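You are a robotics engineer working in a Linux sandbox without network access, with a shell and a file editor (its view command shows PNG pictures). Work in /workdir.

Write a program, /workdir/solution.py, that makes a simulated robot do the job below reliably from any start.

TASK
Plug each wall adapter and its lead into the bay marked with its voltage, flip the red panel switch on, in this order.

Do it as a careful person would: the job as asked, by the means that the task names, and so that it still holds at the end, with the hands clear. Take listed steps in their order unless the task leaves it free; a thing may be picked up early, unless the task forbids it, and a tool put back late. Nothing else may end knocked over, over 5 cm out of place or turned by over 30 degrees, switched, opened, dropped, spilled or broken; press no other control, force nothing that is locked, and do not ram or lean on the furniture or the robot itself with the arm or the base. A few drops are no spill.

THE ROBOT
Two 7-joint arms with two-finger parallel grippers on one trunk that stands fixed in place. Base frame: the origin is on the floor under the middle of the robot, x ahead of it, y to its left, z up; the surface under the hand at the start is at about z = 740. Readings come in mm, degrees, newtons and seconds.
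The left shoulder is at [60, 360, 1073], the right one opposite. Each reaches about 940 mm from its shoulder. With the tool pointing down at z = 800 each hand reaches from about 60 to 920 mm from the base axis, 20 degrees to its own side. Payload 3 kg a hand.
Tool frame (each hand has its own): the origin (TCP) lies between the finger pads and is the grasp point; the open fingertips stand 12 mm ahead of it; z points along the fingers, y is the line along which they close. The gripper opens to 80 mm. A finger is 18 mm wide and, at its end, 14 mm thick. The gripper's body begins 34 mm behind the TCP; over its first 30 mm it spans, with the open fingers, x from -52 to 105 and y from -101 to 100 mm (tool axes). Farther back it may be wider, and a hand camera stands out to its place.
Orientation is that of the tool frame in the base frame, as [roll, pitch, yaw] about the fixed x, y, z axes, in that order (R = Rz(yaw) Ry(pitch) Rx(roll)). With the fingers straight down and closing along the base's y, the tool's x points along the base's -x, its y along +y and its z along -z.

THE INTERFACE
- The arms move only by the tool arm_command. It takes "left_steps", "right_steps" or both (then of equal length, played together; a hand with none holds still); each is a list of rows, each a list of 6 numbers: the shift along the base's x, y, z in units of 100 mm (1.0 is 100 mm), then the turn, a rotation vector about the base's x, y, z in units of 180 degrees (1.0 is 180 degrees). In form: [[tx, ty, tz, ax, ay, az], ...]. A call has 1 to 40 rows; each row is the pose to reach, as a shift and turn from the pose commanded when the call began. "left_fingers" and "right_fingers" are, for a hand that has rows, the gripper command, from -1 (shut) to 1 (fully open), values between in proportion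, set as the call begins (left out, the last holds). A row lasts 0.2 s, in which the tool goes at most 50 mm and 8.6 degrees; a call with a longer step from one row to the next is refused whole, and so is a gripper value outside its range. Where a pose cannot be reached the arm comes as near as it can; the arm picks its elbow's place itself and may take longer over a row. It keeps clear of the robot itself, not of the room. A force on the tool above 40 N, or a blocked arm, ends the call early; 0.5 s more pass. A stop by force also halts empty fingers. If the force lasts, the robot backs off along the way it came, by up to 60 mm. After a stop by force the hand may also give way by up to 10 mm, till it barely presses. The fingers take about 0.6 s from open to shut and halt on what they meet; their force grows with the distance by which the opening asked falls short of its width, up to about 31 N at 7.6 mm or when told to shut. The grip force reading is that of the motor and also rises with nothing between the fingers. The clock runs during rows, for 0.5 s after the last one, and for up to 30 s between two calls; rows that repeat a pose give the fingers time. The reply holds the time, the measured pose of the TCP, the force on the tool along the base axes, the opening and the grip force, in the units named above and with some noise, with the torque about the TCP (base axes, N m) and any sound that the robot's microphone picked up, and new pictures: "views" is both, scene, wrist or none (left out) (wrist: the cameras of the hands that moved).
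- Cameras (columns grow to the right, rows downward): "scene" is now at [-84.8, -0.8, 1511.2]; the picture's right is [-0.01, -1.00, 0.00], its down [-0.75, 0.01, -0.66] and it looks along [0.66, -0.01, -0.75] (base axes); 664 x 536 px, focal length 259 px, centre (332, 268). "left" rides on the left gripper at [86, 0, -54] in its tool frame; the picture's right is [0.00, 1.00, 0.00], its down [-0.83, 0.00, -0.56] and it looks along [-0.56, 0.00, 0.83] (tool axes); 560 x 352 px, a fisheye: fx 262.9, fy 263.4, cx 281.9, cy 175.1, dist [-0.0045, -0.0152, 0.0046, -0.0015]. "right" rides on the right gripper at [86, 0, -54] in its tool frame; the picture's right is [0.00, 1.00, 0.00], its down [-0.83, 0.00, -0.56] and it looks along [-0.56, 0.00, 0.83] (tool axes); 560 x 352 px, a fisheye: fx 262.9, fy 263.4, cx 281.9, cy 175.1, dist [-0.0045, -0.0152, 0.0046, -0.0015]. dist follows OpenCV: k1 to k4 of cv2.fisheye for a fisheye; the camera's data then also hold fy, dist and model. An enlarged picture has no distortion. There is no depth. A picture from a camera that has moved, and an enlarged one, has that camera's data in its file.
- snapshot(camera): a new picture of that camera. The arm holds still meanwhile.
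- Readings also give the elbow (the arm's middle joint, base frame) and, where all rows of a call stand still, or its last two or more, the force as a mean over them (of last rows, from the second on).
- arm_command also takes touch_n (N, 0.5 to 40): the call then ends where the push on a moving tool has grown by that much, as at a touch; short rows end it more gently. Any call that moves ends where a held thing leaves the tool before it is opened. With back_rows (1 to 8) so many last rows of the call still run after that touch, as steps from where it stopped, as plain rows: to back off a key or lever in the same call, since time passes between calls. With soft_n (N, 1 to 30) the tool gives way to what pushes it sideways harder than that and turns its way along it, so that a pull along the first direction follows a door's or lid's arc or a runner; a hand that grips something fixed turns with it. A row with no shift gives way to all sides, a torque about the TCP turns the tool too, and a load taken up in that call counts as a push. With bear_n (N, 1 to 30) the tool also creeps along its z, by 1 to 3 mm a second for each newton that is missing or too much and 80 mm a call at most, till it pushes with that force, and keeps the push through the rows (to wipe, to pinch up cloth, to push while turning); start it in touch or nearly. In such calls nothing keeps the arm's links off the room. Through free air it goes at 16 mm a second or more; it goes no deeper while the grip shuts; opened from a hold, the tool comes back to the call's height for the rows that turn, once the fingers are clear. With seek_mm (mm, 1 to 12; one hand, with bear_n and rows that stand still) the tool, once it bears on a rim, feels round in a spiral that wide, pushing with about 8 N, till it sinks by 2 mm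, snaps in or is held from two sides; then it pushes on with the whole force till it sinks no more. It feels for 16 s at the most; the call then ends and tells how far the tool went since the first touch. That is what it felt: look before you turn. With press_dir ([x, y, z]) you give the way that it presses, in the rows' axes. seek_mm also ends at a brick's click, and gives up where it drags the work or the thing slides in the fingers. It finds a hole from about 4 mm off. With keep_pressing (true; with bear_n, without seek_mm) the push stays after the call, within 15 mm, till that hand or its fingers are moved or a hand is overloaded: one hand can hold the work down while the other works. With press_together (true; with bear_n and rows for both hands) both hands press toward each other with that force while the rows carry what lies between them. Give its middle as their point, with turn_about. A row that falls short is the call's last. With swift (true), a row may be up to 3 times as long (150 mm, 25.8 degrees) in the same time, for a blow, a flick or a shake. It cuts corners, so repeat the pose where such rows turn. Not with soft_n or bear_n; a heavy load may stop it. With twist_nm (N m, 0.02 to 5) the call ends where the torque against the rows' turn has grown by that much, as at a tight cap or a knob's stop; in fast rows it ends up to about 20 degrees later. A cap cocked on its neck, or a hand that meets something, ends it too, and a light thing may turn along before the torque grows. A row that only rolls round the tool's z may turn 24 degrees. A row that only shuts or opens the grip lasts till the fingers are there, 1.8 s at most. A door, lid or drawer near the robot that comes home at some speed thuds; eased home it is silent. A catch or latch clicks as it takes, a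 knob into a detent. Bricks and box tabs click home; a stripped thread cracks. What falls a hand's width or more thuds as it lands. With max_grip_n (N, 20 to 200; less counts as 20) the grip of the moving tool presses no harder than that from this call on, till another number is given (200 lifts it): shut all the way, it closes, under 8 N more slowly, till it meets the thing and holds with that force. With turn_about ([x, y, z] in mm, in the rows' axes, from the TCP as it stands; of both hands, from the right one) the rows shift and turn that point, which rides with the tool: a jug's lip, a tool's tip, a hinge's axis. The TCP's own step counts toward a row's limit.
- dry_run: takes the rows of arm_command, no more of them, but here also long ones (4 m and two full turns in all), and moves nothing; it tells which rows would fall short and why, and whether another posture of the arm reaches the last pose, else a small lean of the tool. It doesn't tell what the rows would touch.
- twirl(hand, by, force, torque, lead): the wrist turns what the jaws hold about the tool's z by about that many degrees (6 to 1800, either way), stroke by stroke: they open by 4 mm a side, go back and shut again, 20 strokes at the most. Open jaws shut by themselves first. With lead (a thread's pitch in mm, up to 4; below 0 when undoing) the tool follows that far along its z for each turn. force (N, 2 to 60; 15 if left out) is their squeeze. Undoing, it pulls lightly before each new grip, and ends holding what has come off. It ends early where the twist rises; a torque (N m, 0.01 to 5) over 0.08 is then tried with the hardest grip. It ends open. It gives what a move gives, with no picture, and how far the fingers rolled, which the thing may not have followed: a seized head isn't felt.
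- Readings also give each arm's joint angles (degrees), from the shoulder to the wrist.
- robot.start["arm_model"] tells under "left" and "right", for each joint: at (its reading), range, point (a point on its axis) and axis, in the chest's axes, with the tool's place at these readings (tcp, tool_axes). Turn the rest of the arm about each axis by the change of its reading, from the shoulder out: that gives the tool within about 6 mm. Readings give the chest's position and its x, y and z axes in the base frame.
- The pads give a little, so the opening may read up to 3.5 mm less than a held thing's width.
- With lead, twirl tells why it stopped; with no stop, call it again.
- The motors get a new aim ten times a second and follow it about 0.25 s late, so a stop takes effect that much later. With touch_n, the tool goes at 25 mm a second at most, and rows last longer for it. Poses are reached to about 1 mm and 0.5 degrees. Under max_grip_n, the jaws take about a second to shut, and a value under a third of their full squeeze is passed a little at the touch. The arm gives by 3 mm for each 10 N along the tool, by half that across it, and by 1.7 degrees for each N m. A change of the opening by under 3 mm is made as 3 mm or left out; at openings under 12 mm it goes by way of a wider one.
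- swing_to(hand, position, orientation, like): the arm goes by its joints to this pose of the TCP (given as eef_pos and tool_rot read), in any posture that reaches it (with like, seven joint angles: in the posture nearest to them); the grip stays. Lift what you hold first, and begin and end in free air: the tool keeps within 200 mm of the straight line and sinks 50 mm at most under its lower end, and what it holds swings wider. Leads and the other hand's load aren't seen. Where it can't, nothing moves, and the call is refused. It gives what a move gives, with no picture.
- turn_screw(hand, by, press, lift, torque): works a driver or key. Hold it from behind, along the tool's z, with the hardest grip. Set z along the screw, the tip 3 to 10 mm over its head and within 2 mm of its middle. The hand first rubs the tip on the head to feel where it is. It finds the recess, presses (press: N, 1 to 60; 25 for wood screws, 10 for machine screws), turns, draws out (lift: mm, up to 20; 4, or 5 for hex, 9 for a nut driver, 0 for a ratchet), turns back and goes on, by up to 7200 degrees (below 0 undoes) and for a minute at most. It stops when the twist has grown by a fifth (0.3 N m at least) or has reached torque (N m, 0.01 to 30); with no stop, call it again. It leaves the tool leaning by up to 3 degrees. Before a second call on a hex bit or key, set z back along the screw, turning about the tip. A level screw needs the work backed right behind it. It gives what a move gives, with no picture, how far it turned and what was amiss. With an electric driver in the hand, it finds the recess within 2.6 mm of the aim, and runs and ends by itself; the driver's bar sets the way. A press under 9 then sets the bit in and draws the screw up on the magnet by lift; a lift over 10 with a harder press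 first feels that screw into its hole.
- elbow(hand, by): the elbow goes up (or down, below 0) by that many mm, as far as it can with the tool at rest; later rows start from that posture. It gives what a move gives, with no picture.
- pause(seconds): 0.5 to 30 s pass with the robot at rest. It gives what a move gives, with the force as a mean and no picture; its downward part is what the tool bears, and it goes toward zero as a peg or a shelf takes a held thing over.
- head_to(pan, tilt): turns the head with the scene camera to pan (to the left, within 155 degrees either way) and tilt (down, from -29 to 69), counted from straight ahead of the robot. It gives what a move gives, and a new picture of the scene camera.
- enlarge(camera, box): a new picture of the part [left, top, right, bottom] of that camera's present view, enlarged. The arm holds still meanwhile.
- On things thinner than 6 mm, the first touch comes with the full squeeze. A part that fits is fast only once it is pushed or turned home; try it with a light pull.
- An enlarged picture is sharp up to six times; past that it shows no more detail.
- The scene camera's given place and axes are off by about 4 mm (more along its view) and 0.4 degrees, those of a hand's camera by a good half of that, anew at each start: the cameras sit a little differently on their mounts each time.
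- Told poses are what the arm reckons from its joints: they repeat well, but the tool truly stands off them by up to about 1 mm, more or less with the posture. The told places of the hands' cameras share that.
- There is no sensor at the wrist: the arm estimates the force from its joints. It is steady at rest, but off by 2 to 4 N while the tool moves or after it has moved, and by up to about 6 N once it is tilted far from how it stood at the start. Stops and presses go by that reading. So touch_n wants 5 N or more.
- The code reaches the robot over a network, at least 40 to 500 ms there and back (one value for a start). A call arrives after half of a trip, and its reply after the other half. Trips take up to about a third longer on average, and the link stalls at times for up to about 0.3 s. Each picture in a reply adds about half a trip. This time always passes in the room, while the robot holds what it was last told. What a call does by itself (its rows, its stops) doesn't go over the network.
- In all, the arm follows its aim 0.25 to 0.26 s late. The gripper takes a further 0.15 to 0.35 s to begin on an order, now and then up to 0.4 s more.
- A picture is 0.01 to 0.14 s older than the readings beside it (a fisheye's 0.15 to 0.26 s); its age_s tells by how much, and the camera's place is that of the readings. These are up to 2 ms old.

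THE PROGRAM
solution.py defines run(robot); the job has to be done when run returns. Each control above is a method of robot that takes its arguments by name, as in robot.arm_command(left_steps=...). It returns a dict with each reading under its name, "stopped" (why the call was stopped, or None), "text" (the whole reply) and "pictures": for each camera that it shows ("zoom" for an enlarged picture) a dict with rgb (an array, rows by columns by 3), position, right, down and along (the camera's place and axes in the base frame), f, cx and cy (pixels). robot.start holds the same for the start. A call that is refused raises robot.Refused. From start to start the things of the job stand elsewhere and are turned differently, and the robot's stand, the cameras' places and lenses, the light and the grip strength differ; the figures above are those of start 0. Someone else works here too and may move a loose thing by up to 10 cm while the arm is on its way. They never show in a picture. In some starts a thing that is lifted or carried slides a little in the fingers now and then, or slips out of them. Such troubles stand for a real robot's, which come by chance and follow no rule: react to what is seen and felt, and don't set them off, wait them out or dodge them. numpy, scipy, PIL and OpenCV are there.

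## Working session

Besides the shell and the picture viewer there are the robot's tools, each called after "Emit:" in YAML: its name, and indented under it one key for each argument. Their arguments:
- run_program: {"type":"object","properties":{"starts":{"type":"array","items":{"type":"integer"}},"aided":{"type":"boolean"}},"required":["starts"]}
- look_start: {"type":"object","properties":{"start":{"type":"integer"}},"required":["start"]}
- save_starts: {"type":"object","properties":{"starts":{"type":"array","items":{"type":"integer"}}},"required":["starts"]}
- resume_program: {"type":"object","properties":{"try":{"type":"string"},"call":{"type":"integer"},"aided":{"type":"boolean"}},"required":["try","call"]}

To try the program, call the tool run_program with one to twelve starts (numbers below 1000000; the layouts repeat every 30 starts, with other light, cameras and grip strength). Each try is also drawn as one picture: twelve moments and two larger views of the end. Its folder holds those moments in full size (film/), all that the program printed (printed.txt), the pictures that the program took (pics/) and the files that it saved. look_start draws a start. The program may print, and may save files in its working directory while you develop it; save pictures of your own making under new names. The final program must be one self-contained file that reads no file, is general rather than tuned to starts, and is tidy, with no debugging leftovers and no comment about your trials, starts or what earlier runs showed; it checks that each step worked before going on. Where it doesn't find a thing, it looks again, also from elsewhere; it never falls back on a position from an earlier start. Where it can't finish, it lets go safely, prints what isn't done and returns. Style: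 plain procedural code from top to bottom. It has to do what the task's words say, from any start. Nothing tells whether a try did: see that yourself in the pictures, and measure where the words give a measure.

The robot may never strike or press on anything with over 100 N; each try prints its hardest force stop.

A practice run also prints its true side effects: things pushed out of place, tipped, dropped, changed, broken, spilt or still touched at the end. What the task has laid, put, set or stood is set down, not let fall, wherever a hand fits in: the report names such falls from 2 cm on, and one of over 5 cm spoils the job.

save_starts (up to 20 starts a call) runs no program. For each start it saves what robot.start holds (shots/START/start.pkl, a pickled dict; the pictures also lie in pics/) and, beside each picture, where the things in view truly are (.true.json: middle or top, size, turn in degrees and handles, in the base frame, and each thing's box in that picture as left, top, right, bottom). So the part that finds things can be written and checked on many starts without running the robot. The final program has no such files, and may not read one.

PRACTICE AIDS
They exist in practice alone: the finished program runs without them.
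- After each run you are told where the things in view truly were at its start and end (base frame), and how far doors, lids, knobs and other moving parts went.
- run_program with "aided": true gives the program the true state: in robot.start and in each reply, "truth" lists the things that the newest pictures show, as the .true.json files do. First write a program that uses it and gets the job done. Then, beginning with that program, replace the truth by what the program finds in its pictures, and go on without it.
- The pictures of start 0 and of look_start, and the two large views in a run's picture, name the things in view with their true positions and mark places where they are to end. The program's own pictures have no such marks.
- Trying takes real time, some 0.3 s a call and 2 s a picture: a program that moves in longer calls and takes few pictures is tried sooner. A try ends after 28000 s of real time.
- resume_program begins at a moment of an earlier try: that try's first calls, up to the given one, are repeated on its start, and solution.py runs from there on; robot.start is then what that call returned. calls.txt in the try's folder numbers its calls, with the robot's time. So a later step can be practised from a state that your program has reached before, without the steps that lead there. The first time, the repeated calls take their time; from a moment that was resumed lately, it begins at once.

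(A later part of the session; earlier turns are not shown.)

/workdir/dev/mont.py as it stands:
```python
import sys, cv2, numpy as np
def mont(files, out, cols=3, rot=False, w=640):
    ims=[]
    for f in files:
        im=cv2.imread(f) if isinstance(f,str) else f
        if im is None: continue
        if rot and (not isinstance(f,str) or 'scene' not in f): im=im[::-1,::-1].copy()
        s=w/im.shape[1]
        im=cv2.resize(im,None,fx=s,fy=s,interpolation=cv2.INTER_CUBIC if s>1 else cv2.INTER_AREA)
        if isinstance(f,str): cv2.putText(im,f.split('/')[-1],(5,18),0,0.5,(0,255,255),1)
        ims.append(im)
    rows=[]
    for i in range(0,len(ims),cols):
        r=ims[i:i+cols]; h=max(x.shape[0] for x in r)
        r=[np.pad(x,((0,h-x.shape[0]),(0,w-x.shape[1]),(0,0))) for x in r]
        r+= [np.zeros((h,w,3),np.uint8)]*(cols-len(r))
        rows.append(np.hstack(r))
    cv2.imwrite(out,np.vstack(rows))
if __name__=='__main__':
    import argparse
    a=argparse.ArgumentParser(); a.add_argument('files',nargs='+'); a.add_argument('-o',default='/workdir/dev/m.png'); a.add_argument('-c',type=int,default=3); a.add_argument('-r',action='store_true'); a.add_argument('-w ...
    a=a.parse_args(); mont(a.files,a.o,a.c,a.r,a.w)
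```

```bash
cd /workdir && cat src/b_plan.py
```

```text
def trace_lead(cam, plug):
    """Follow the lead from a lying plug: poses along it that point back to the plug, and how clear each is."""
    step, bends = 5.0, np.radians(np.arange(-12, 13, 3))
    paths = np.array([[[*apply(plug, [-TIP["plug"], 0, 0])[:2], math.radians(yaw_of(plug)), 0.0]]])
    totals = np.zeros(1)
    for _ in range(40):
        paths, bend = np.repeat(paths, len(bends), 0), np.tile(bends, len(paths))
        heading = paths[:, -1, 2] + bend
        c, s = np.cos(heading), np.sin(heading)
        spot = np.stack([paths[:, -1, 0] - step * c, paths[:, -1, 1] - step * s, 0 * c + LYING_Z["lead"]], 1)
        left, middle, right = (sample(cam, cam["level"], spot + off * np.stack([-s, c, 0 * c], 1)) for off in (3.5, 0, -3.5))
        clear = np.clip((np.minimum(left, right) - middle) / 0.5, 0, 1)
        totals = np.repeat(totals, len(bends)) + clear + 0.3 * (middle < -0.4) - 4 * bend ** 2
        paths = np.concatenate([paths, np.c_[spot[:, :2], heading, clear][:, None]], 1)
        order = np.argsort(-totals)
        _, first = np.unique(np.round(paths[order, -1, :3] * [2, 2, 15]), axis=0, return_index=True)
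        keep = order[np.sort(first)[:150]]
        paths, totals = paths[keep], totals[keep]
    return [(pose(x, y, LYING_Z["lead"], math.degrees(heading)), clear) for x, y, heading, clear in paths[0]]


# ---------------------------------------------------------------- planning

# Grips, best first: how far behind the thing's middle the TCP goes, and how far the hand leans
GRIPS = {"adapter": [(back, lean) for lean in (30, 38, 46) for back in (10, 17, 3, 23)],
         "plug": [(back, lean) for lean in (25, 33, 41) for back in (5.5, 3, 8)],
         "lead": [(0, 0), (4, 12), (5, 25)]}
OPENING = {"adapter": 53.0, "plug": 18.0, "lead": 14.0}
WIDTH = {"adapter": 41.8, "plug": 9.7}
TIPS_Z = {"adapter": TABLE + 3.5, "plug": TABLE + 1.1, "lead": TABLE + 0.9}
LANE_X = -150.0

# What stands fixed, as boxes (x from, x to, y from, y to, top): panel, switch, the things beside the mat
FIXED = [(0, 250, -40, 610, TABLE + 124), (-38, 0, -7, 7, TABLE + 70),
         (-600, 300, -900, -135, TABLE + 70), (-600, 300, 725, 1500, TABLE + 40)]
# The things as such boxes, in their own frames
SHAPE = {"adapter": [(-35, 30, -19, 19, 14), (-49, 49, -11, 11, 4)], "plug": [(-22, 22, -6, 6, 6)]}


def hand_points(opening):
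    """Points on the underside of a hand: fingers, body and camera."""
    def pair(ys):
        return np.r_[opening / 2 + np.array(ys), -opening / 2 - np.array(ys)]

    across = np.arange(-100, 101, 8)
    return np.concatenate([
        grid([-9, 0, 9], pair([0, 7, 14]), [-12, -3, 6]), grid([-10, 0, 10], pair([0, 10, 20]), [14]),
        grid([-10, 0, 10], pair([0, 13, 25]), [21]), grid([-22, -11, 0, 11, 22], across, [34]),
        grid([-27, 27], across, [45]), grid([-32, 32], across, [60, 80, 100]),
        grid([-52, -40], [-18, 0, 18], [47, 65, 83]),
        *(grid([x], [-14, 0, 14], [z]) for x, z in ((97, 49), (85, 55), (74, 61), (104, 60), (111, 70), (50, 78)))])


HAND_POINTS = {kind: hand_points(opening) for kind, opening in OPENING.items()}
BODY_POINTS = {"plug": grid(np.arange(-22, 23, 4), [-6, 6], [-5.5]),
               "adapter": np.r_[grid(np.linspace(-36, 30, 12), np.linspace(-21, 21, 7), [-14]),
                                grid([-49, -42, 40, 49], [-12, 0, 12], [-4])]}


def gap(points, boxes):
    """The least distance from the points to boxes that reach down to the table."""
    boxes = np.array(boxes, float)[:, None]
    x = np.maximum(boxes[..., 0] - points[:, 0], points[:, 0] - boxes[..., 1])
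    y = np.maximum(boxes[..., 2] - points[:, 1], points[:, 1] - boxes[..., 3])
    return norm(np.maximum([x, y, points[:, 2] - boxes[..., 4]], 0), axis=0).min()


def is_lying(T):
    return T[2, 3] < HOLE_Z - 10


def touched(points, things, but, margin):
    """The keys of the lying things that the points come too near to, with "fixed" for all that can't give way."""
    hit = {"fixed"} if gap(points, FIXED) < 3 else set()
    for key, T in things.items():
        if key != but and gap(apply(inv(T), points), SHAPE[key[0]]) < (margin if is_lying(T) else max(margin, 4)):
            hit.add(key if is_lying(T) else "fixed")
    return hit


def grip_of(kind, back, lean):
    """The hand's pose in the frame of the thing that it holds."""
    drop = 12 * math.cos(math.radians(lean)) + 9 * math.sin(math.radians(lean))
    return pose(-back, 0, TIPS_Z[kind] + drop - LYING_Z[kind], 0, lean)


def possible_grips(key, T, things, margin=0.5):
    """The grips on a thing at T that nothing fixed prevents, each with the lying things that are in its way."""
    for choice in GRIPS[key[0]]:
        grip = grip_of(key[0], *choice)
        hit = touched(apply(T @ grip, HAND_POINTS[key[0]]), things, key, margin)
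        if "fixed" not in hit:
            yield grip, hit


def easiest_grip(key, things):
    return min(possible_grips(key, things[key], things), key=lambda option: len(option[1]), default=(None, None))


def must_move_first(key, things):
    """The lying things that have to make way before this one can go into its socket."""
    kind, bay = key
    first = set()
    if is_lying(things[key]):
        for T in (home(key), home(key) @ pose(-TIP[kind] - HOME_X[kind] - 6)):
            first |= touched(apply(T, BODY_POINTS[kind]), things, key, 5)
            first |= touched(apply(T @ grip_of(kind, *GRIPS[kind][0]), HAND_POINTS[kind]), things, key, 0.5)
    if kind == "adapter":
        for other, T in things.items():
            turns = (-45, 0, 45) if other == ("plug", bay) else (-12, 12)
            if other != key and is_lying(T) and abs(T[1, 3] - home(key)[1, 3]) < 135:
                if not all(any(possible_grips(other, T @ pose(yaw=turn), {key: home(key)}, 8)) for turn in turns):
                    first.add(other)
    return first - {"fixed"}


def first_step(key, world, chain=()):
    """What to take hold of first in order to get this thing moving, and how many steps that takes in all."""
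    grip, hit = easiest_grip(key, world["things"])
    failures = world["failures"]
    options = []
    if grip is not None and not hit:
        options.append((1 + failures.get(key, 0), key))
    for other in (hit or set()) - set(chain):
        steps, step = first_step(other, world, chain + (key,))
        options.append((steps + len(hit), step))
    if key[0] == "plug" and is_lying(world["things"][key]):
        options.append((2.5 + failures.get(("lead", key[1]), 0), ("lead", key[1])))
    return min(options, default=(math.inf, key))


def next_job(world):
    """What to take next and whether it goes into its socket (else it makes way), or None if nothing can be done."""
    things = world["things"]
    jobs = []
    for bay in range(len(BAYS)):
        key = next((key for key in (("adapter", bay), ("plug", bay)) if key not in world["plugged"]), None)
        if key not in things:
            continue
        first = must_move_first(key, things)
        buried = [other for other, T in things.items() if other[1] != bay and other not in first
                  and is_lying(T) and -230 < T[0, 3] and abs(T[1, 3] - BAYS[bay]) < 50]
        for other in first or [key]:
            steps, step = first_step(other, world)
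            cost = steps + len(first) + (3 + 0.8 * len(buried)) * (key[0] == "adapter") - 1.5 * (bay == world["bay"])
            if steps < 7:
                jobs.append((cost, bay, step, step == key and not first))
    if not jobs:
        return None
    _, world["bay"], key, goes_in = min(jobs)
    return key, goes_in


def black_share(cams, points):
    """The share of these points of the table that lie under leads or other things."""
    cam = max(cams, key=lambda cam: in_view(cam, points).sum())
    return sample(cam, cam["classes"][BLACK], points).mean()


def footprint(kind, T, xs, ys):
    """Points of the table, to both sides of a thing's axis."""
    return apply(T, grid(xs, np.r_[ys, -np.array(ys)], [TABLE + 2 - LYING_Z[kind]]))


def free_spot(world, key, grip):
    """A place on the mat where the thing is in nobody's way and can be taken again."""
    kind, bay = key
    others = {other: T for other, T in world["things"].items() if other != key}
    hands = [np.zeros((1, 3))]
    for other, T in others.items():
        its_grip = easiest_grip(other, others)[0] if is_lying(T) else None
        if its_grip is not None:
            hands.append(apply(T @ its_grip, HAND_POINTS[other[0]]))
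    hands = np.concatenate(hands)
    spots = grid(LANE_X - np.arange(0, 121, 10), np.arange(-30, 640, 6), [LYING_Z[kind]])
    cost = norm(spots[:, :2] - [LANE_X, world["things"][key][1, 3]], axis=1)
    cost += 50 * (bay != world["bay"]) * (np.abs(spots[:, 1] - BAYS[world["bay"]]) < 60) * (spots[:, 0] > -250)
    options = []
    for i in np.argsort(cost):
        T = pose(*spots[i])
        if (touched(apply(T, BODY_POINTS[kind]), others, key, 15) or gap(apply(inv(T), hands), SHAPE[kind]) < 3
                or touched(apply(T @ grip, HAND_POINTS[kind]), others, key, 3)):
            continue
        under = footprint(kind, T, np.arange(-TIP[kind], TIP[kind], 3), np.arange(1, OPENING[kind] / 2 + 16, 2))
        options.append((cost[i] + 300 * black_share(world["survey"], under), T))
        if len(options) == 60:
            break
    return min(options, key=lambda option: option[0])[1] if options else None
```

```bash
cd /workdir && cat src/c_act.py
```

```text
# ---------------------------------------------------------------- moving and looking

TOOL_TO_HAND = np.diag([1.0, -1.0, -1.0, 1.0])
SIDE = {"left": 1, "right": -1}
MIDDLE_Y = 290.0
SWING_Z = TABLE + 195.0
LIFT = 37.0


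class Trouble(Exception):
    """A step didn't work."""


def told_pose(world, hand):
    """The hand's pose in the base frame, from the last readings."""
    T = pose(*world["reply"][hand + "_eef_pos"])
    T[:3, :3] = Rotation.from_euler("xyz", world["reply"][hand + "_tool_rot"], degrees=True).as_matrix()
    return T @ TOOL_TO_HAND


def where(world, hand):
    return inv(world[hand]["frame"]) @ told_pose(world, hand)


def raised(T, z):
    return pose(z=z - T[2, 3]) @ T


def rows_to(start, goals, step):
    """The rows that lead from the start through the goals on straight lines."""
    last = start
    rows = []
    for goal in goals:
        distance, angle = apart(goal, last)
        count = max(1, math.ceil(distance / step), math.ceil(angle / 7.5))
        turn = Rotation.from_matrix(goal[:3, :3] @ last[:3, :3].T).as_rotvec()
        for share in np.arange(1, count + 1) / count:
            shift = last[:3, 3] + share * (goal[:3, 3] - last[:3, 3]) - start[:3, 3]
            turned = Rotation.from_rotvec(share * turn) * Rotation.from_matrix(last[:3, :3] @ start[:3, :3].T)
            rows.append(np.r_[shift / 100, turned.as_rotvec() / math.pi].round(6).tolist())
        last = goal
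    return rows


def move(robot, world, hand, *goals, step=40.0, rest=0, opening=None, **guards):
    """Take the hand through the goals and let it rest for so many rows. Without a guard, it has to arrive."""
    aims = [world[hand]["frame"] @ goal for goal in goals]
    rows = rows_to(world[hand]["aim"], aims + aims[-1:] * rest, step)
    if len(rows) > 40 and len(goals) > 1:
        move(robot, world, hand, goals[0], step=step, opening=opening, **guards)
        return move(robot, world, hand, *goals[1:], step=step, rest=rest, **guards)
    fingers = {} if opening is None else {hand + "_fingers": opening / 40.0 - 1}
    reply = world["reply"] = robot.arm_command(**{hand + "_steps": rows}, **fingers, **guards)
    world[hand]["aim"] = told_pose(world, hand) if reply["stopped"] or "bear_n" in guards else aims[-1]
    distance, angle = apart(where(world, hand), goals[-1])
    if reply["stopped"] and "left the tool" in reply["stopped"]:
        raise Trouble("it slipped out of the fingers")
    if not guards and (reply["stopped"] or distance > 8 or angle > 4):
        raise Trouble(f"the {hand} hand ended {distance:.0f} mm and {angle:.0f} degrees off: {reply['stopped']}")
    return reply


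def settle(robot, world, hand, *goals):
    """Take the hand through the goals, then make up for what it stands off the last one at rest."""
    move(robot, world, hand, *goals, step=15, rest=3)
    distance, angle = apart(where(world, hand), goals[-1])
    world[hand]["aim"] = told_pose(world, hand)
    if distance > 0.5 or angle > 0.4:
        move(robot, world, hand, goals[-1], rest=2)


def set_fingers(robot, world, hand, opening):
    """Open or shut the fingers where the hand stands, and tell how wide they are then."""
    world["reply"] = robot.arm_command(**{hand + "_steps": [[0.0] * 6], hand + "_fingers": opening / 40.0 - 1})
    if world["reply"]["stopped"]:
        world[hand]["aim"] = told_pose(world, hand)
    return world["reply"][hand + "_width"]


def posture_for(hand, aim):
    """Joint angles with the elbow turned out, which leave the wrist room for the work below this pose."""
    out = SIDE[hand] * aim[1, 3] / 500
    return [-20 - 85 * out, 58, 58, 135, -125, 60 - 35 * out, -60 - 55 * out]


def swing(robot, world, hand, goal, like=None):
    """Take the empty hand up, and by its joints over everything to the goal, in a good posture."""
    now = where(world, hand)
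    if now[2, 3] < SWING_Z - 10:
        move(robot, world, hand, raised(now, SWING_Z))
    aim = world[hand]["frame"] @ goal
    turn = Rotation.from_matrix((aim @ TOOL_TO_HAND)[:3, :3]).as_euler("xyz", degrees=True)
    world["reply"] = robot.swing_to(hand=hand, position=aim[:3, 3].tolist(), orientation=turn.tolist(),
                                    like=[float(angle) for angle in like or posture_for(hand, aim)])
    world[hand]["aim"] = told_pose(world, hand)
    if world["reply"]["stopped"] or apart(world[hand]["aim"], aim)[0] > 20:
        raise Trouble(f"the {hand} hand didn't arrive: {world['reply']['stopped']}")


def travel(robot, world, hand, goal, opening=None):
    """Take the empty hand to the goal: straight if it is close by, else over the top of everything."""
    if apart(where(world, hand), goal)[0] > 60:
        swing(robot, world, hand, raised(goal, max(goal[2, 3], SWING_Z)))
    move(robot, world, hand, goal, rest=1, opening=opening)


def park(robot, world, hand):
    """Take the hand up and aside, out of the scene camera's way."""
    swing(robot, world, hand, inv(world[hand]["frame"]) @ pose(620, 400 * SIDE[hand], TABLE + 300, 0, 15))


def enlarge(robot, world, name, points):
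    """An enlarged picture of these points, from the scene camera or from a hand's."""
    view = dict(world[name]["view"])
    carrier = told_pose(world, name) if name in HANDS else np.eye(4)
    view["T"] = inv(world[name]["frame"]) @ carrier @ view["T"] @ nudge(world[name]["mount"])
    size = np.array(view["rgb"].shape[1::-1])
    pixels = np.clip(project(view, points), 0, size)
    half = np.maximum(np.ptp(pixels, axis=0) / 2, 45)
    middle = np.clip((pixels.min(0) + pixels.max(0)) / 2, half, size - half)
    box = [int(round(edge)) for edge in (*(middle - half), *(middle + half))]
    return robot.enlarge(camera=name, box=box)["pictures"]["zoom"]


def look(robot, world, name, points):
    """The same, in the panel's frame, with its pixels classified and the pose that its hand had."""
    eye = world[name]
    cam = camera(enlarge(robot, world, name, points), eye["frame"], eye["mount"])
    cam["hand"] = cam["T"] @ inv(eye["view"]["T"] @ nudge(eye["mount"]))
    return classify(cam, eye["mat"], world["palette"])


def look_at(robot, world, hand, key, T, margin):
    half = TIP[key[0]] * np.array([0.8, 0.5]) + margin
    return look(robot, world, hand, apply(T, grid([-half[0], half[0]], [-half[1], half[1]], [0, 14])))


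def half_of_table(side):
    """The corners of the left or right half of the mat and of the panel's face."""
    ys = MIDDLE_Y + side * np.array([-45, 390])
    return np.r_[grid([-350], ys, [TABLE]), grid([0], ys, [TABLE + 124])]


# ---------------------------------------------------------------- getting one's bearings

def find_panel(robot, world):
    """Find the panel with the scene camera and read the bays' colours; turn the head if it doesn't show."""
    picture = robot.start["pictures"]["scene"]
    for turn in (None, (0, 45), (25, 45), (-25, 45), (0, 30), (0, 60)):
        if turn:
            world["reply"] = robot.head_to(pan=turn[0], tilt=turn[1])
            picture = world["reply"]["pictures"]["scene"]
        score, frame = match_panel(camera(picture), np.arange(400, 950, 8), np.arange(-750, 250, 5), range(-18, 19, 3))
        if score < 0.65:
            continue
        world["scene"] = {"view": camera(picture), "frame": frame, "mount": np.zeros(6)}
        pictures = [enlarge(robot, world, "scene", half_of_table(side)) for side in (1, -1)]
        found = calibrate(pictures, frame)
        if found:
            world["scene"].update(found)
            world["palette"] = read_palette([camera(p, found["frame"], found["mount"]) for p in pictures], found["mat"])
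            return
    raise Trouble("the panel wasn't found")


def prepare_hand(robot, world, hand):
    """Look at the sockets with the hand's camera from two sides: that tells how the camera sits."""
    start = told_pose({"reply": robot.start}, hand)
    world[hand] = {"view": camera(robot.start["pictures"][hand], start), "aim": start,
                   "frame": world["scene"]["frame"], "mount": np.zeros(6)}
    for y in MIDDLE_Y + SIDE[hand] * np.array([150, 90, 200]):
        holes = grid([0], y + np.array([-150, 0, 150]), HOLE_Z + np.array([-25, 30]))
        swing(robot, world, hand, pose(-110, y, SWING_Z, 180, -20), list(robot.start[hand + "_joint angles"]))
        move(robot, world, hand, pose(-110, y, TABLE + 140, 180, -20), rest=2)
        pictures = [enlarge(robot, world, hand, holes)]
        swing(robot, world, hand, pose(-160, y, SWING_Z, 0, 45))
        move(robot, world, hand, pose(-160, y, TABLE + 110, 0, 45), rest=2)
        pictures.append(enlarge(robot, world, hand, holes))
        found = calibrate(pictures, world[hand]["frame"])
        if found:
            world[hand].update(found)
            return park(robot, world, hand)
    raise Trouble(f"the {hand} hand's camera didn't find the sockets")


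def take_stock(world, cams):
    """Add what the pictures show of the things that aren't found yet: first in their sockets, then on the mat."""
    things = world["things"]
    for key in KEYS:
        if key in things:
            continue
        T = in_socket(max(cams, key=lambda cam: in_view(cam, apply(home(key), grid([-50, 20], [-30, 30], [0]))).sum()), key)
        if T is None:
            adapters = [T for (kind, _), T in things.items() if kind == "adapter"]
            (score, T), cam = max(((search(cam, key, adapters), cam) for cam in cams), key=lambda found: found[0][0])
            T = locate(cam, key, T, 2.5, 6) if score > 0.4 else None
        elif T[0, 3] > HOME_X[key[0]] - 2:
            world["plugged"].add(key)
        if T is not None:
            things[key] = T


def survey(robot, world):
    """Find all things anew with the scene camera, and those that it misses with the hands' cameras."""
    world["things"], world["plugged"] = {}, set()
    world["survey"] = [look(robot, world, "scene", half_of_table(side)) for side in (1, -1)]
    take_stock(world, world["survey"])
    for hand, out in itertools.product(HANDS, (60, 250)):
        if len(world["things"]) < len(KEYS):
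            y = MIDDLE_Y + SIDE[hand] * out
            travel(robot, world, hand, pose(-240, y, TABLE + 200, 0, 25), opening=80)
            take_stock(world, [look(robot, world, hand, grid([-300, 0], [y - 150, y + 150], [TABLE]))])
            park(robot, world, hand)


# ---------------------------------------------------------------- handling

def choose_hand(world, key, goes_in):
    """The hand on whose side the job lies, unless the thing is turned too far for its wrist."""
    T = world["things"][("plug", key[1]) if key[0] == "lead" else key]
    y = (T[1, 3] + home(key)[1, 3]) / 2 if goes_in else T[1, 3]
    left = apply(world["scene"]["frame"], [0, y, 0])[1] > 0
    if abs(yaw_of(T)) > 55:
        left = yaw_of(T) > 0
    return "left" if left else "right"


def choose_grip(world, key, cams):
    """The best free grip on a thing, with the fingertips off the leads if that can be."""
    kind = key[0]
    T = world["things"][key]
    options = []
    for rank, (grip, hit) in enumerate(possible_grips(key, T, world["things"], 0.01)):
        under = footprint(kind, T, grip[0, 3] + np.arange(-6, 14), np.arange(WIDTH[kind] / 2 + 4, OPENING[kind] / 2 + 15))
        if not hit:
            options.append((0.01 * rank + black_share(cams, under) * (kind == "plug"), grip))
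    if not options:
        raise Trouble("there is no room for the hand")
    return min(options, key=lambda option: option[0])[1]


def take(robot, world, hand, key):
    """Look closely, grip the thing, and see how it sits: world["held"] is its pose in the hand's frame."""
    kind = key[0]
    things = world["things"]
    for _ in range(3):
        expected = things[key]
        travel(robot, world, hand, pose(z=62) @ expected @ choose_grip(world, key, world["survey"]), opening=OPENING[kind])
        cam = look_at(robot, world, hand, key, expected, 30)
        T = locate(cam, key, expected, 24, 32)
        if T is None:
            raise Trouble("it isn't where it was")
        things[key] = T
        distance, angle = apart(T, expected)
        if distance < 6 and angle < 10:
            break
    grip = choose_grip(world, key, [cam])
    goal = T @ grip
    move(robot, world, hand, pose(z=34) @ goal)
    move(robot, world, hand, pose(z=3) @ goal, *[pose(z=z) @ goal for z in (2, 1, 0)], rest=1, touch_n=9)
    if apart(where(world, hand), goal)[0] > 2.0:
        raise Trouble("the fingers met something on the way down")
    width = set_fingers(robot, world, hand, 0)
    if abs(width - WIDTH[kind]) > 1.0:
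        raise Trouble(f"the fingers shut to {width} mm")
    cam = look_at(robot, world, hand, key, T, 8)
    T = locate(cam, key, T, 6, 8, grip[0, 3] + 11)
    if T is None:
        raise Trouble("it doesn't show between the fingers")
    world["held"] = inv(cam["hand"]) @ T
    world["gripped"] = cam, T


def check_hold(robot, world, hand, key):
    """See how the thing sits in the fingers now, as it may have slid."""
    cam = look_at(robot, world, hand, key, where(world, hand) @ world["held"], 8)
    T = cam["hand"] @ world["held"]
    if key[0] == "adapter":
        T, misfit = follow_label(*world["gripped"], cam, T)
        T = T if misfit < 0.3 else None
    else:
        T = locate(cam, key, T, 8, 4, inv(world["held"])[0, 3] + 11)
    if T is None:
        raise Trouble("it doesn't show between the fingers")
    world["held"] = inv(cam["hand"]) @ T


def carry(robot, world, hand, goal):
    """Carry the held thing low over the others to above the goal, going sideways well clear of the sockets."""
    now = where(world, hand)
    end = raised(goal, max(goal[2, 3], now[2, 3] + LIFT) if now[2, 3] < TABLE + 30 else now[2, 3])
    start = raised(now, end[2, 3])
    path = [start, end]
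    if abs(end[1, 3] - start[1, 3]) > 5 or apart(start, end)[1] > 5:
        path[1:1] = [pose(min(LANE_X - T[0, 3], 0)) @ T for T in (start, end)]
    move(robot, world, hand, *path, step=25, rest=1)


def let_go(robot, world, hand, kind):
    """Open the fingers a little and lift them off."""
    set_fingers(robot, world, hand, OPENING[kind])
    world["held"] = None
    now = where(world, hand)
    move(robot, world, hand, pose(z=20) @ now, raised(now, max(now[2, 3] + 30, SWING_Z)))


def set_aside(robot, world, hand, key):
    """Set the held thing down on a free spot."""
    spot = free_spot(world, key, inv(world["held"]))
    if spot is None:
        raise Trouble("there is no free spot on the mat")
    goal = spot @ inv(world["held"])
    carry(robot, world, hand, goal)
    move(robot, world, hand, *[pose(z=z) @ goal for z in (4, 3, 2, 1)], touch_n=8)
    let_go(robot, world, hand, key[0])


def plug_in(robot, world, hand, key):
    """Push the held thing into its socket, feeling round for the holes if it doesn't slide in at once."""
    kind = key[0]
    length = TIP[kind] + HOME_X[kind]

    def hand_at(depth):
        return home(key) @ pose(depth - length) @ inv(world["held"])

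    def depth():
        return (where(world, hand) @ world["held"])[0, 3] + TIP[kind]

    carry(robot, world, hand, hand_at(-25 if kind == "adapter" else -50))
    check_hold(robot, world, hand, key)
    settle(robot, world, hand, raised(hand_at(-5), where(world, hand)[2, 3]), hand_at(-5))
    move(robot, world, hand, hand_at(5.5), step=2, touch_n=11)
    if depth() < 2.7:
        move(robot, world, hand, inv(world[hand]["frame"]) @ world[hand]["aim"], rest=9, bear_n=12, seek_mm=5,
             press_dir=world[hand]["frame"][:3, 0].tolist())
    if depth() < 2.7:
        raise Trouble("it didn't find the socket")
    goal = pose(length - depth() + (7 if kind == "adapter" else 4)) @ where(world, hand)
    move(robot, world, hand, goal, step=4, touch_n=38)
    world["reply"] = robot.pause(seconds=0.5)
    short = length - depth()
    move(robot, world, hand, pose(-3) @ where(world, hand), touch_n=38)
    let_go(robot, world, hand, kind)
    if short > 2:
        raise Trouble(f"it stopped {short:.1f} mm short")


def place_to_pinch(world, key, cam):
    """The hand's pose for pinching a plug's lead where it lies free and runs toward the panel."""
    options = []
    for i, (T, clear) in enumerate(trace_lead(cam, world["things"]["plug", key[1]])):
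        grip = next((grip for grip, hit in possible_grips(key, T, world["things"], 3) if not hit), None)
        if grip is not None and clear > 0.5 and T[0, 3] > -300 and abs(yaw_of(T)) < 60:
            crowd = black_share([cam], footprint("lead", T, np.arange(-12, 13), np.arange(4, 23)))
            options.append((i + 500 * crowd + 30 * grip[2, 0], T @ grip))
    if not options:
        raise Trouble("no free stretch of it shows")
    return min(options, key=lambda option: option[0])[1]


def pull_lead(robot, world, hand, key):
    """Draw a plug that the hand can't get at away from the panel by its lead."""
    plug = world["things"]["plug", key[1]]
    region = grid(plug[0, 3] + np.array([-200, 25]), plug[1, 3] + np.array([-90, 90]), [TABLE])
    travel(robot, world, hand, pose(min(plug[0, 3] - 110, LANE_X), plug[1, 3], TABLE + 155, 0, 25), opening=80)
    cam = look(robot, world, hand, region)
    found = locate(cam, ("plug", key[1]), plug, 12, 20)
    plug = world["things"]["plug", key[1]] = plug if found is None else found
    goal = place_to_pinch(world, key, cam)
    move(robot, world, hand, raised(goal, TABLE + 155), pose(z=34) @ goal, opening=OPENING["lead"])
    move(robot, world, hand, *[pose(z=z) @ goal for z in (3, 2, 1, 0)], touch_n=8)
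    width = set_fingers(robot, world, hand, 0)
    if not 0.7 < width < 5:
        raise Trouble(f"the fingers shut to {width} mm")
    x, y, z = goal[:3, 3]
    end = pose(x - np.clip(plug[0, 3] - LANE_X, 40, x + 330), y, z + 4, 0, math.degrees(math.asin(goal[2, 0])))
    move(robot, world, hand, pose(z=4) @ goal, end, touch_n=12)
    let_go(robot, world, hand, "lead")


def do_job(robot, world, key, goes_in):
    """Take one thing and plug it in or set it aside. Whatever happens, the hand ends empty and parked."""
    hand = choose_hand(world, key, goes_in)
    world["held"] = None
    try:
        if key[0] == "lead":
            pull_lead(robot, world, hand, key)
        else:
            take(robot, world, hand, key)
            (plug_in if goes_in else set_aside)(robot, world, hand, key)
    except (Trouble, robot.Refused) as trouble:
        print(f"{name_of(key)}: {trouble}")
        if world["held"] is None:
            world["failures"][key] = world["failures"].get(key, 0) + 1
        if world["held"] is not None and world["reply"][hand + "_width"] > WIDTH[key[0]] - 3:
            move(robot, world, hand, pose(-12) @ where(world, hand), touch_n=30)
            set_aside(robot, world, hand, key)
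        else:
            let_go(robot, world, hand, key[0])
    park(robot, world, hand)


def name_of(key):
    return f"the {key[0]} for bay {key[1] + 1} from the switch"


# ---------------------------------------------------------------- the switch

def switch_cap(angle):
    """The middle of the switch's red cap, with the lever raised by this angle."""
    return np.array([-27 * math.cos(math.radians(angle)), 0, PIVOT_Z + 27 * math.sin(math.radians(angle))])


def switch_is_on(robot, world):
    cam = look(robot, world, "scene", grid([-60, 0], [-60, 60], [TABLE, TABLE + 124]))
    off, on = (sample(cam, cam["rgb"], switch_cap(angle) + grid([0], [-2, 0, 2], [-2, 0, 2])).mean(0) + 10
               for angle in (-25, 25))
    return on[0] > 1.5 * on[1:].max() and off[0] < 1.5 * off[1:].max()


def flip_switch(robot, world):
    """Pinch the red cap and lift it along its arc."""
    hand = "right"
    arc = [pose(*switch_cap(angle), 0, 30) for angle in (-25, -12, 0, 12, 23)]
    travel(robot, world, hand, pose(z=35) @ arc[0], opening=26)
    move(robot, world, hand, arc[0], touch_n=9)
    if 7 < set_fingers(robot, world, hand, 0) < 14:
        move(robot, world, hand, *arc[1:], step=3, touch_n=25)
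    set_fingers(robot, world, hand, 26)
    park(robot, world, hand)


# ---------------------------------------------------------------- the job

def run(robot):
    world = {"reply": robot.start, "plugged": set(), "failures": {}, "bay": None}
    switched = False
    try:
        find_panel(robot, world)
        for hand in HANDS:
            prepare_hand(robot, world, hand)
        survey(robot, world)
        for _ in range(45):
            job = next_job(world)
            if job is None:
                break
            do_job(robot, world, *job)
            survey(robot, world)
        for _ in range(3):
            if len(world["plugged"]) == len(KEYS) and not switched:
                flip_switch(robot, world)
                switched = switch_is_on(robot, world)
    except (Trouble, robot.Refused) as trouble:
        print("Stopped:", trouble)
    for key in KEYS:
        if key not in world["plugged"]:
            print(f"Not done: {name_of(key)} isn't plugged in")
    print("Done: all is plugged in and the switch is on" if switched else "Not done: the switch isn't on")
```

```bash
cd /workdir && cat src/d_dbg.py; cat dev/lg.py; cat dev/pk.py; ls dev; ls -d */ 
```

```text
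# ---- development logging (not part of the final program)
import pickle, time, traceback
_LOG = open("log.txt", "w")
_W = {}
_INJECT = 0.4
_LIMIT = 190
_NAMES = ['19', '15', '12', '9', '5']
def _k(key): return key[0][0].upper() + _NAMES[key[1]] if isinstance(key, tuple) else key
def _p(T):
    if T is None: return "None"
    e = Rotation.from_matrix(T[:3, :3]).as_euler("ZYX", degrees=True)
    return "(%.1f %.1f %.1f y%.1f l%.1f r%.1f)" % (*T[:3, 3], e[0], -e[1], e[2])
def _log(*a):
    print(*a, file=_LOG, flush=True)
class _Robot:
    def __init__(self, r):
        self._r = r; self.start = r.start; self.Refused = r.Refused; self.n = 0
    def __getattr__(self, name):
        f = getattr(self._r, name)
        def call(**kw):
            self.n += 1
            try:
                rep = f(**kw)
            except self.Refused as e:
                _log(self.n, name, "REFUSED", e); raise
            extra = [l for l in rep.get("text", "").split("\n") if l and not l.startswith(("left", "right", "time", "chest", "head", "picture", "stops so far"))]
            extra = [l.replace("the force on the tool changed by as much as was asked; the commanded pose now lies on the row's line, as far along as the tool got", "TOUCH") for l in extra]
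            hand = kw.get("hand") or ("left" if "left_steps" in kw else "right" if "right_steps" in kw else _W.get("hand"))
            _W["hand"] = hand
            if hand and hand + "_eef_pos" in rep and hand in _W["w"]:
                T = inv(_W["w"][hand]["frame"]) @ told_pose({"reply": rep}, hand)
                _W["t"] = rep["time_s"]
                _log(" ", self.n, "t%.0f" % rep["time_s"], name[:3], hand[0], _p(T), "F", rep[hand + "_ft_force"], "w", rep[hand + "_width"], "q", [int(q) for q in rep[hand + "_joint angles"]], {k: v for k, v in kw.items() if "steps" not in k and k != "hand"} or "", extra or "")
            else:
                _log(" ", self.n, name, {k: v for k, v in kw.items() if "steps" not in k}, extra if name == "dry_run" else "")
            if "truth" in rep: _W["truth"] = rep["truth"]
            return rep
        return call
def _wrap(name, after):
    f = globals()[name]
    def g(*a, **kw):
        r = f(*a, **kw)
        after(r, *a)
        return r
    globals()[name] = g
def _save(world):
    _W.setdefault("states", []).append((_W["robot"].n, {k: ({a: b for a, b in v.items()} if isinstance(v, dict) else set(v) if isinstance(v, set) else v) for k, v in world.items() if k not in ("survey", "reply", "left", "right", "scene")}))
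    pickle.dump({"states": _W["states"], "cal": {n: {k: (dict(v, rgb=v["rgb"].astype(np.uint8)) if k == "view" else v) for k, v in world[n].items()} for n in ("left", "right", "scene")}}, open("states.pkl", "wb"))
def _sv(r, robot, world):
    _log("SURVEY", " ".join("%s%s(%.1f %.1f %.0f)" % (_k(k), "*" if k in world["plugged"] else "^" if T[2, 3] > 770 else "", T[0, 3], T[1, 3] - (home(k)[1, 3] if T[2, 3] > 770 else 0), yaw_of(T)) for k, T in world["things"].items()), "MISSING " + str([_k(k) for k in KEYS if k not in world["things"]]) if len(world["things"]) < 10 else "")
    _save(world)
_wrap("survey", _sv)
_wrap("next_job", lambda r, world: _log("JOB", r and (_k(r[0]), r[1:]), "for", _NAMES[world["bay"]] if r else ""))
_wrap("calibrate", lambda r, *a: _log("CAL", r and (_p(r["frame"]), np.round(r["mount"], 2))))
_WORDS = ["nineteen", "fifteen", "twelve", "nine", "five"]
def _true(world, hand, key):
    tr = _W.get("truth") or []
    for t in (tr.get("things", []) if isinstance(tr, dict) else tr):
        if t["name"] == _WORDS[key[1]] + " volt " + ("wall adapter" if key[0] == "adapter" else "barrel plug"):
            return "true %s yaw %s tilt %s" % (np.round(apply(inv(world[hand]["frame"]), t["centre"]), 1), t.get("yaw"), t.get("tilt"))
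    return ""
_look = look
def look(robot, world, name, points):
    cam = _W["cam"] = _look(robot, world, name, points)
    return cam
_wrap("take", lambda r, robot, world, hand, key: _log("TAKEN", _k(key), _p(world["gripped"][1]), "grip", _p(inv(world["held"])), "was", _p(world["things"][key]), _true(world, hand, key)))
def _hold(r, robot, world, hand, key):
    _log("HOLD", _k(key), _p(_W["cam"]["hand"] @ world["held"]), "grip", _p(inv(world["held"])), _true(world, hand, key))
    if _INJECT and _rng.random() < _INJECT:
        e = _rng.uniform(0, 6.28); e = 2.5 * np.cos(e), 2.5 * np.sin(e)
        world["held"] = world["held"] @ pose(0, *e); _log("INJECT", np.round(e, 1))
_wrap("check_hold", _hold)
_rng = np.random.default_rng()
_move = move
def move(robot, world, hand, *goals, **kw):
    try:
        return _move(robot, world, hand, *goals, **kw)
    finally:
        _log("      off", np.round(where(world, hand)[:3, 3] - goals[-1][:3, 3], 1), "%.1f" % apart(where(world, hand), goals[-1])[1], "rest", kw.get("rest", 0))
_next_job = next_job
def next_job(world):
    if _W.get("t", 0) > _LIMIT:
        _log("LIMIT"); return None
    return _next_job(world)
_wrap("free_spot", lambda r, *a: _log("SPOT", _p(r)))
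_find_panel = find_panel
def find_panel(robot, world):
    _W["w"] = world
    return _find_panel(robot, world)
_print = print
def print(*a, **kw):
    if "file" not in kw: _print("!!", *a, file=_LOG, flush=True)
    _print(*a, **kw)
_run = run
def run(robot):
    _W["robot"] = _Robot(robot)
    try:
        _run(_W["robot"])
    except Exception:
        print(traceback.format_exc())
"""compact log: lg.py RUN [from to]"""
import sys,re
L=open(f'runs/{sys.argv[1]}/log.txt').read().split('\n');a,b=(int(sys.argv[2]),int(sys.argv[3])) if len(sys.argv)>2 else (0,1e9)
n=0;out=[]
for l in L:
    m=re.match(r'\s+(\d+) ',l)
    if m:n=int(m[1])
    if not a<=n<=b or "enlarge {'camera': 'scene'" in l: continue
    if l.strip().startswith('off') and out: out[-1]+=' '+re.sub(r'\s+',' ',l.strip());continue
    if l.strip().startswith('off'):continue
    if 'enlarge' in l: l=l.split('{')[0]
    if ' swi ' in l: l=l.split('{')[0]+(l.split('}')[1] if '}' in l else '')
    l=re.sub(r"'(left|right)_fingers'","f",l).replace(', ',' ').replace("'",'').replace('0.32499999999999996','.325')
    out.append(l.strip())
print('\n'.join(x[:330] for x in out))
"""pk.py RUN call call ...: montage of the pictures taken at these calls"""
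import sys,re,glob,subprocess,os
def pics(run):
    calls=[int(l.split()[0]) for l in open(f'runs/{run}/log.txt') if re.match(r'\s+\d+ enlarge',l)]
    files=sorted(glob.glob(f'runs/{run}/pics/*_zoom.png'),key=lambda f:int(os.path.basename(f).split('_')[0]))
    return dict(zip(calls,files))
if __name__=='__main__':
    p=pics(sys.argv[1]); a=sys.argv[2:]
    opts=[x for i,x in enumerate(a) if x.startswith('-') or (i and a[i-1].startswith('-'))]
    cs=[x for i,x in enumerate(a) if not(x.startswith('-') or (i and a[i-1].startswith('-')))]
    subprocess.run(['python3','dev/mont.py',*[p[int(c)] for c in cs],*opts])
F.pkl
base.py
cal.pkl
calib.py
cam.py
data.py
kin.py
lg.py
m.png
m1.png
m2.png
m_scene.png
mont.py
pairs.pkl
pairs.py
pk.py
prog.py
t1.py
t10.py
t11.py
t12.py
t13.py
t14.py
t15.py
t16.py
t17.py
t2.py
t3.py
t4.py
t5.py
t6.py
t7.py
t8.py
t9.py
dev/
pics/
runs/
shots/
src/
src_v1/
start0/
```

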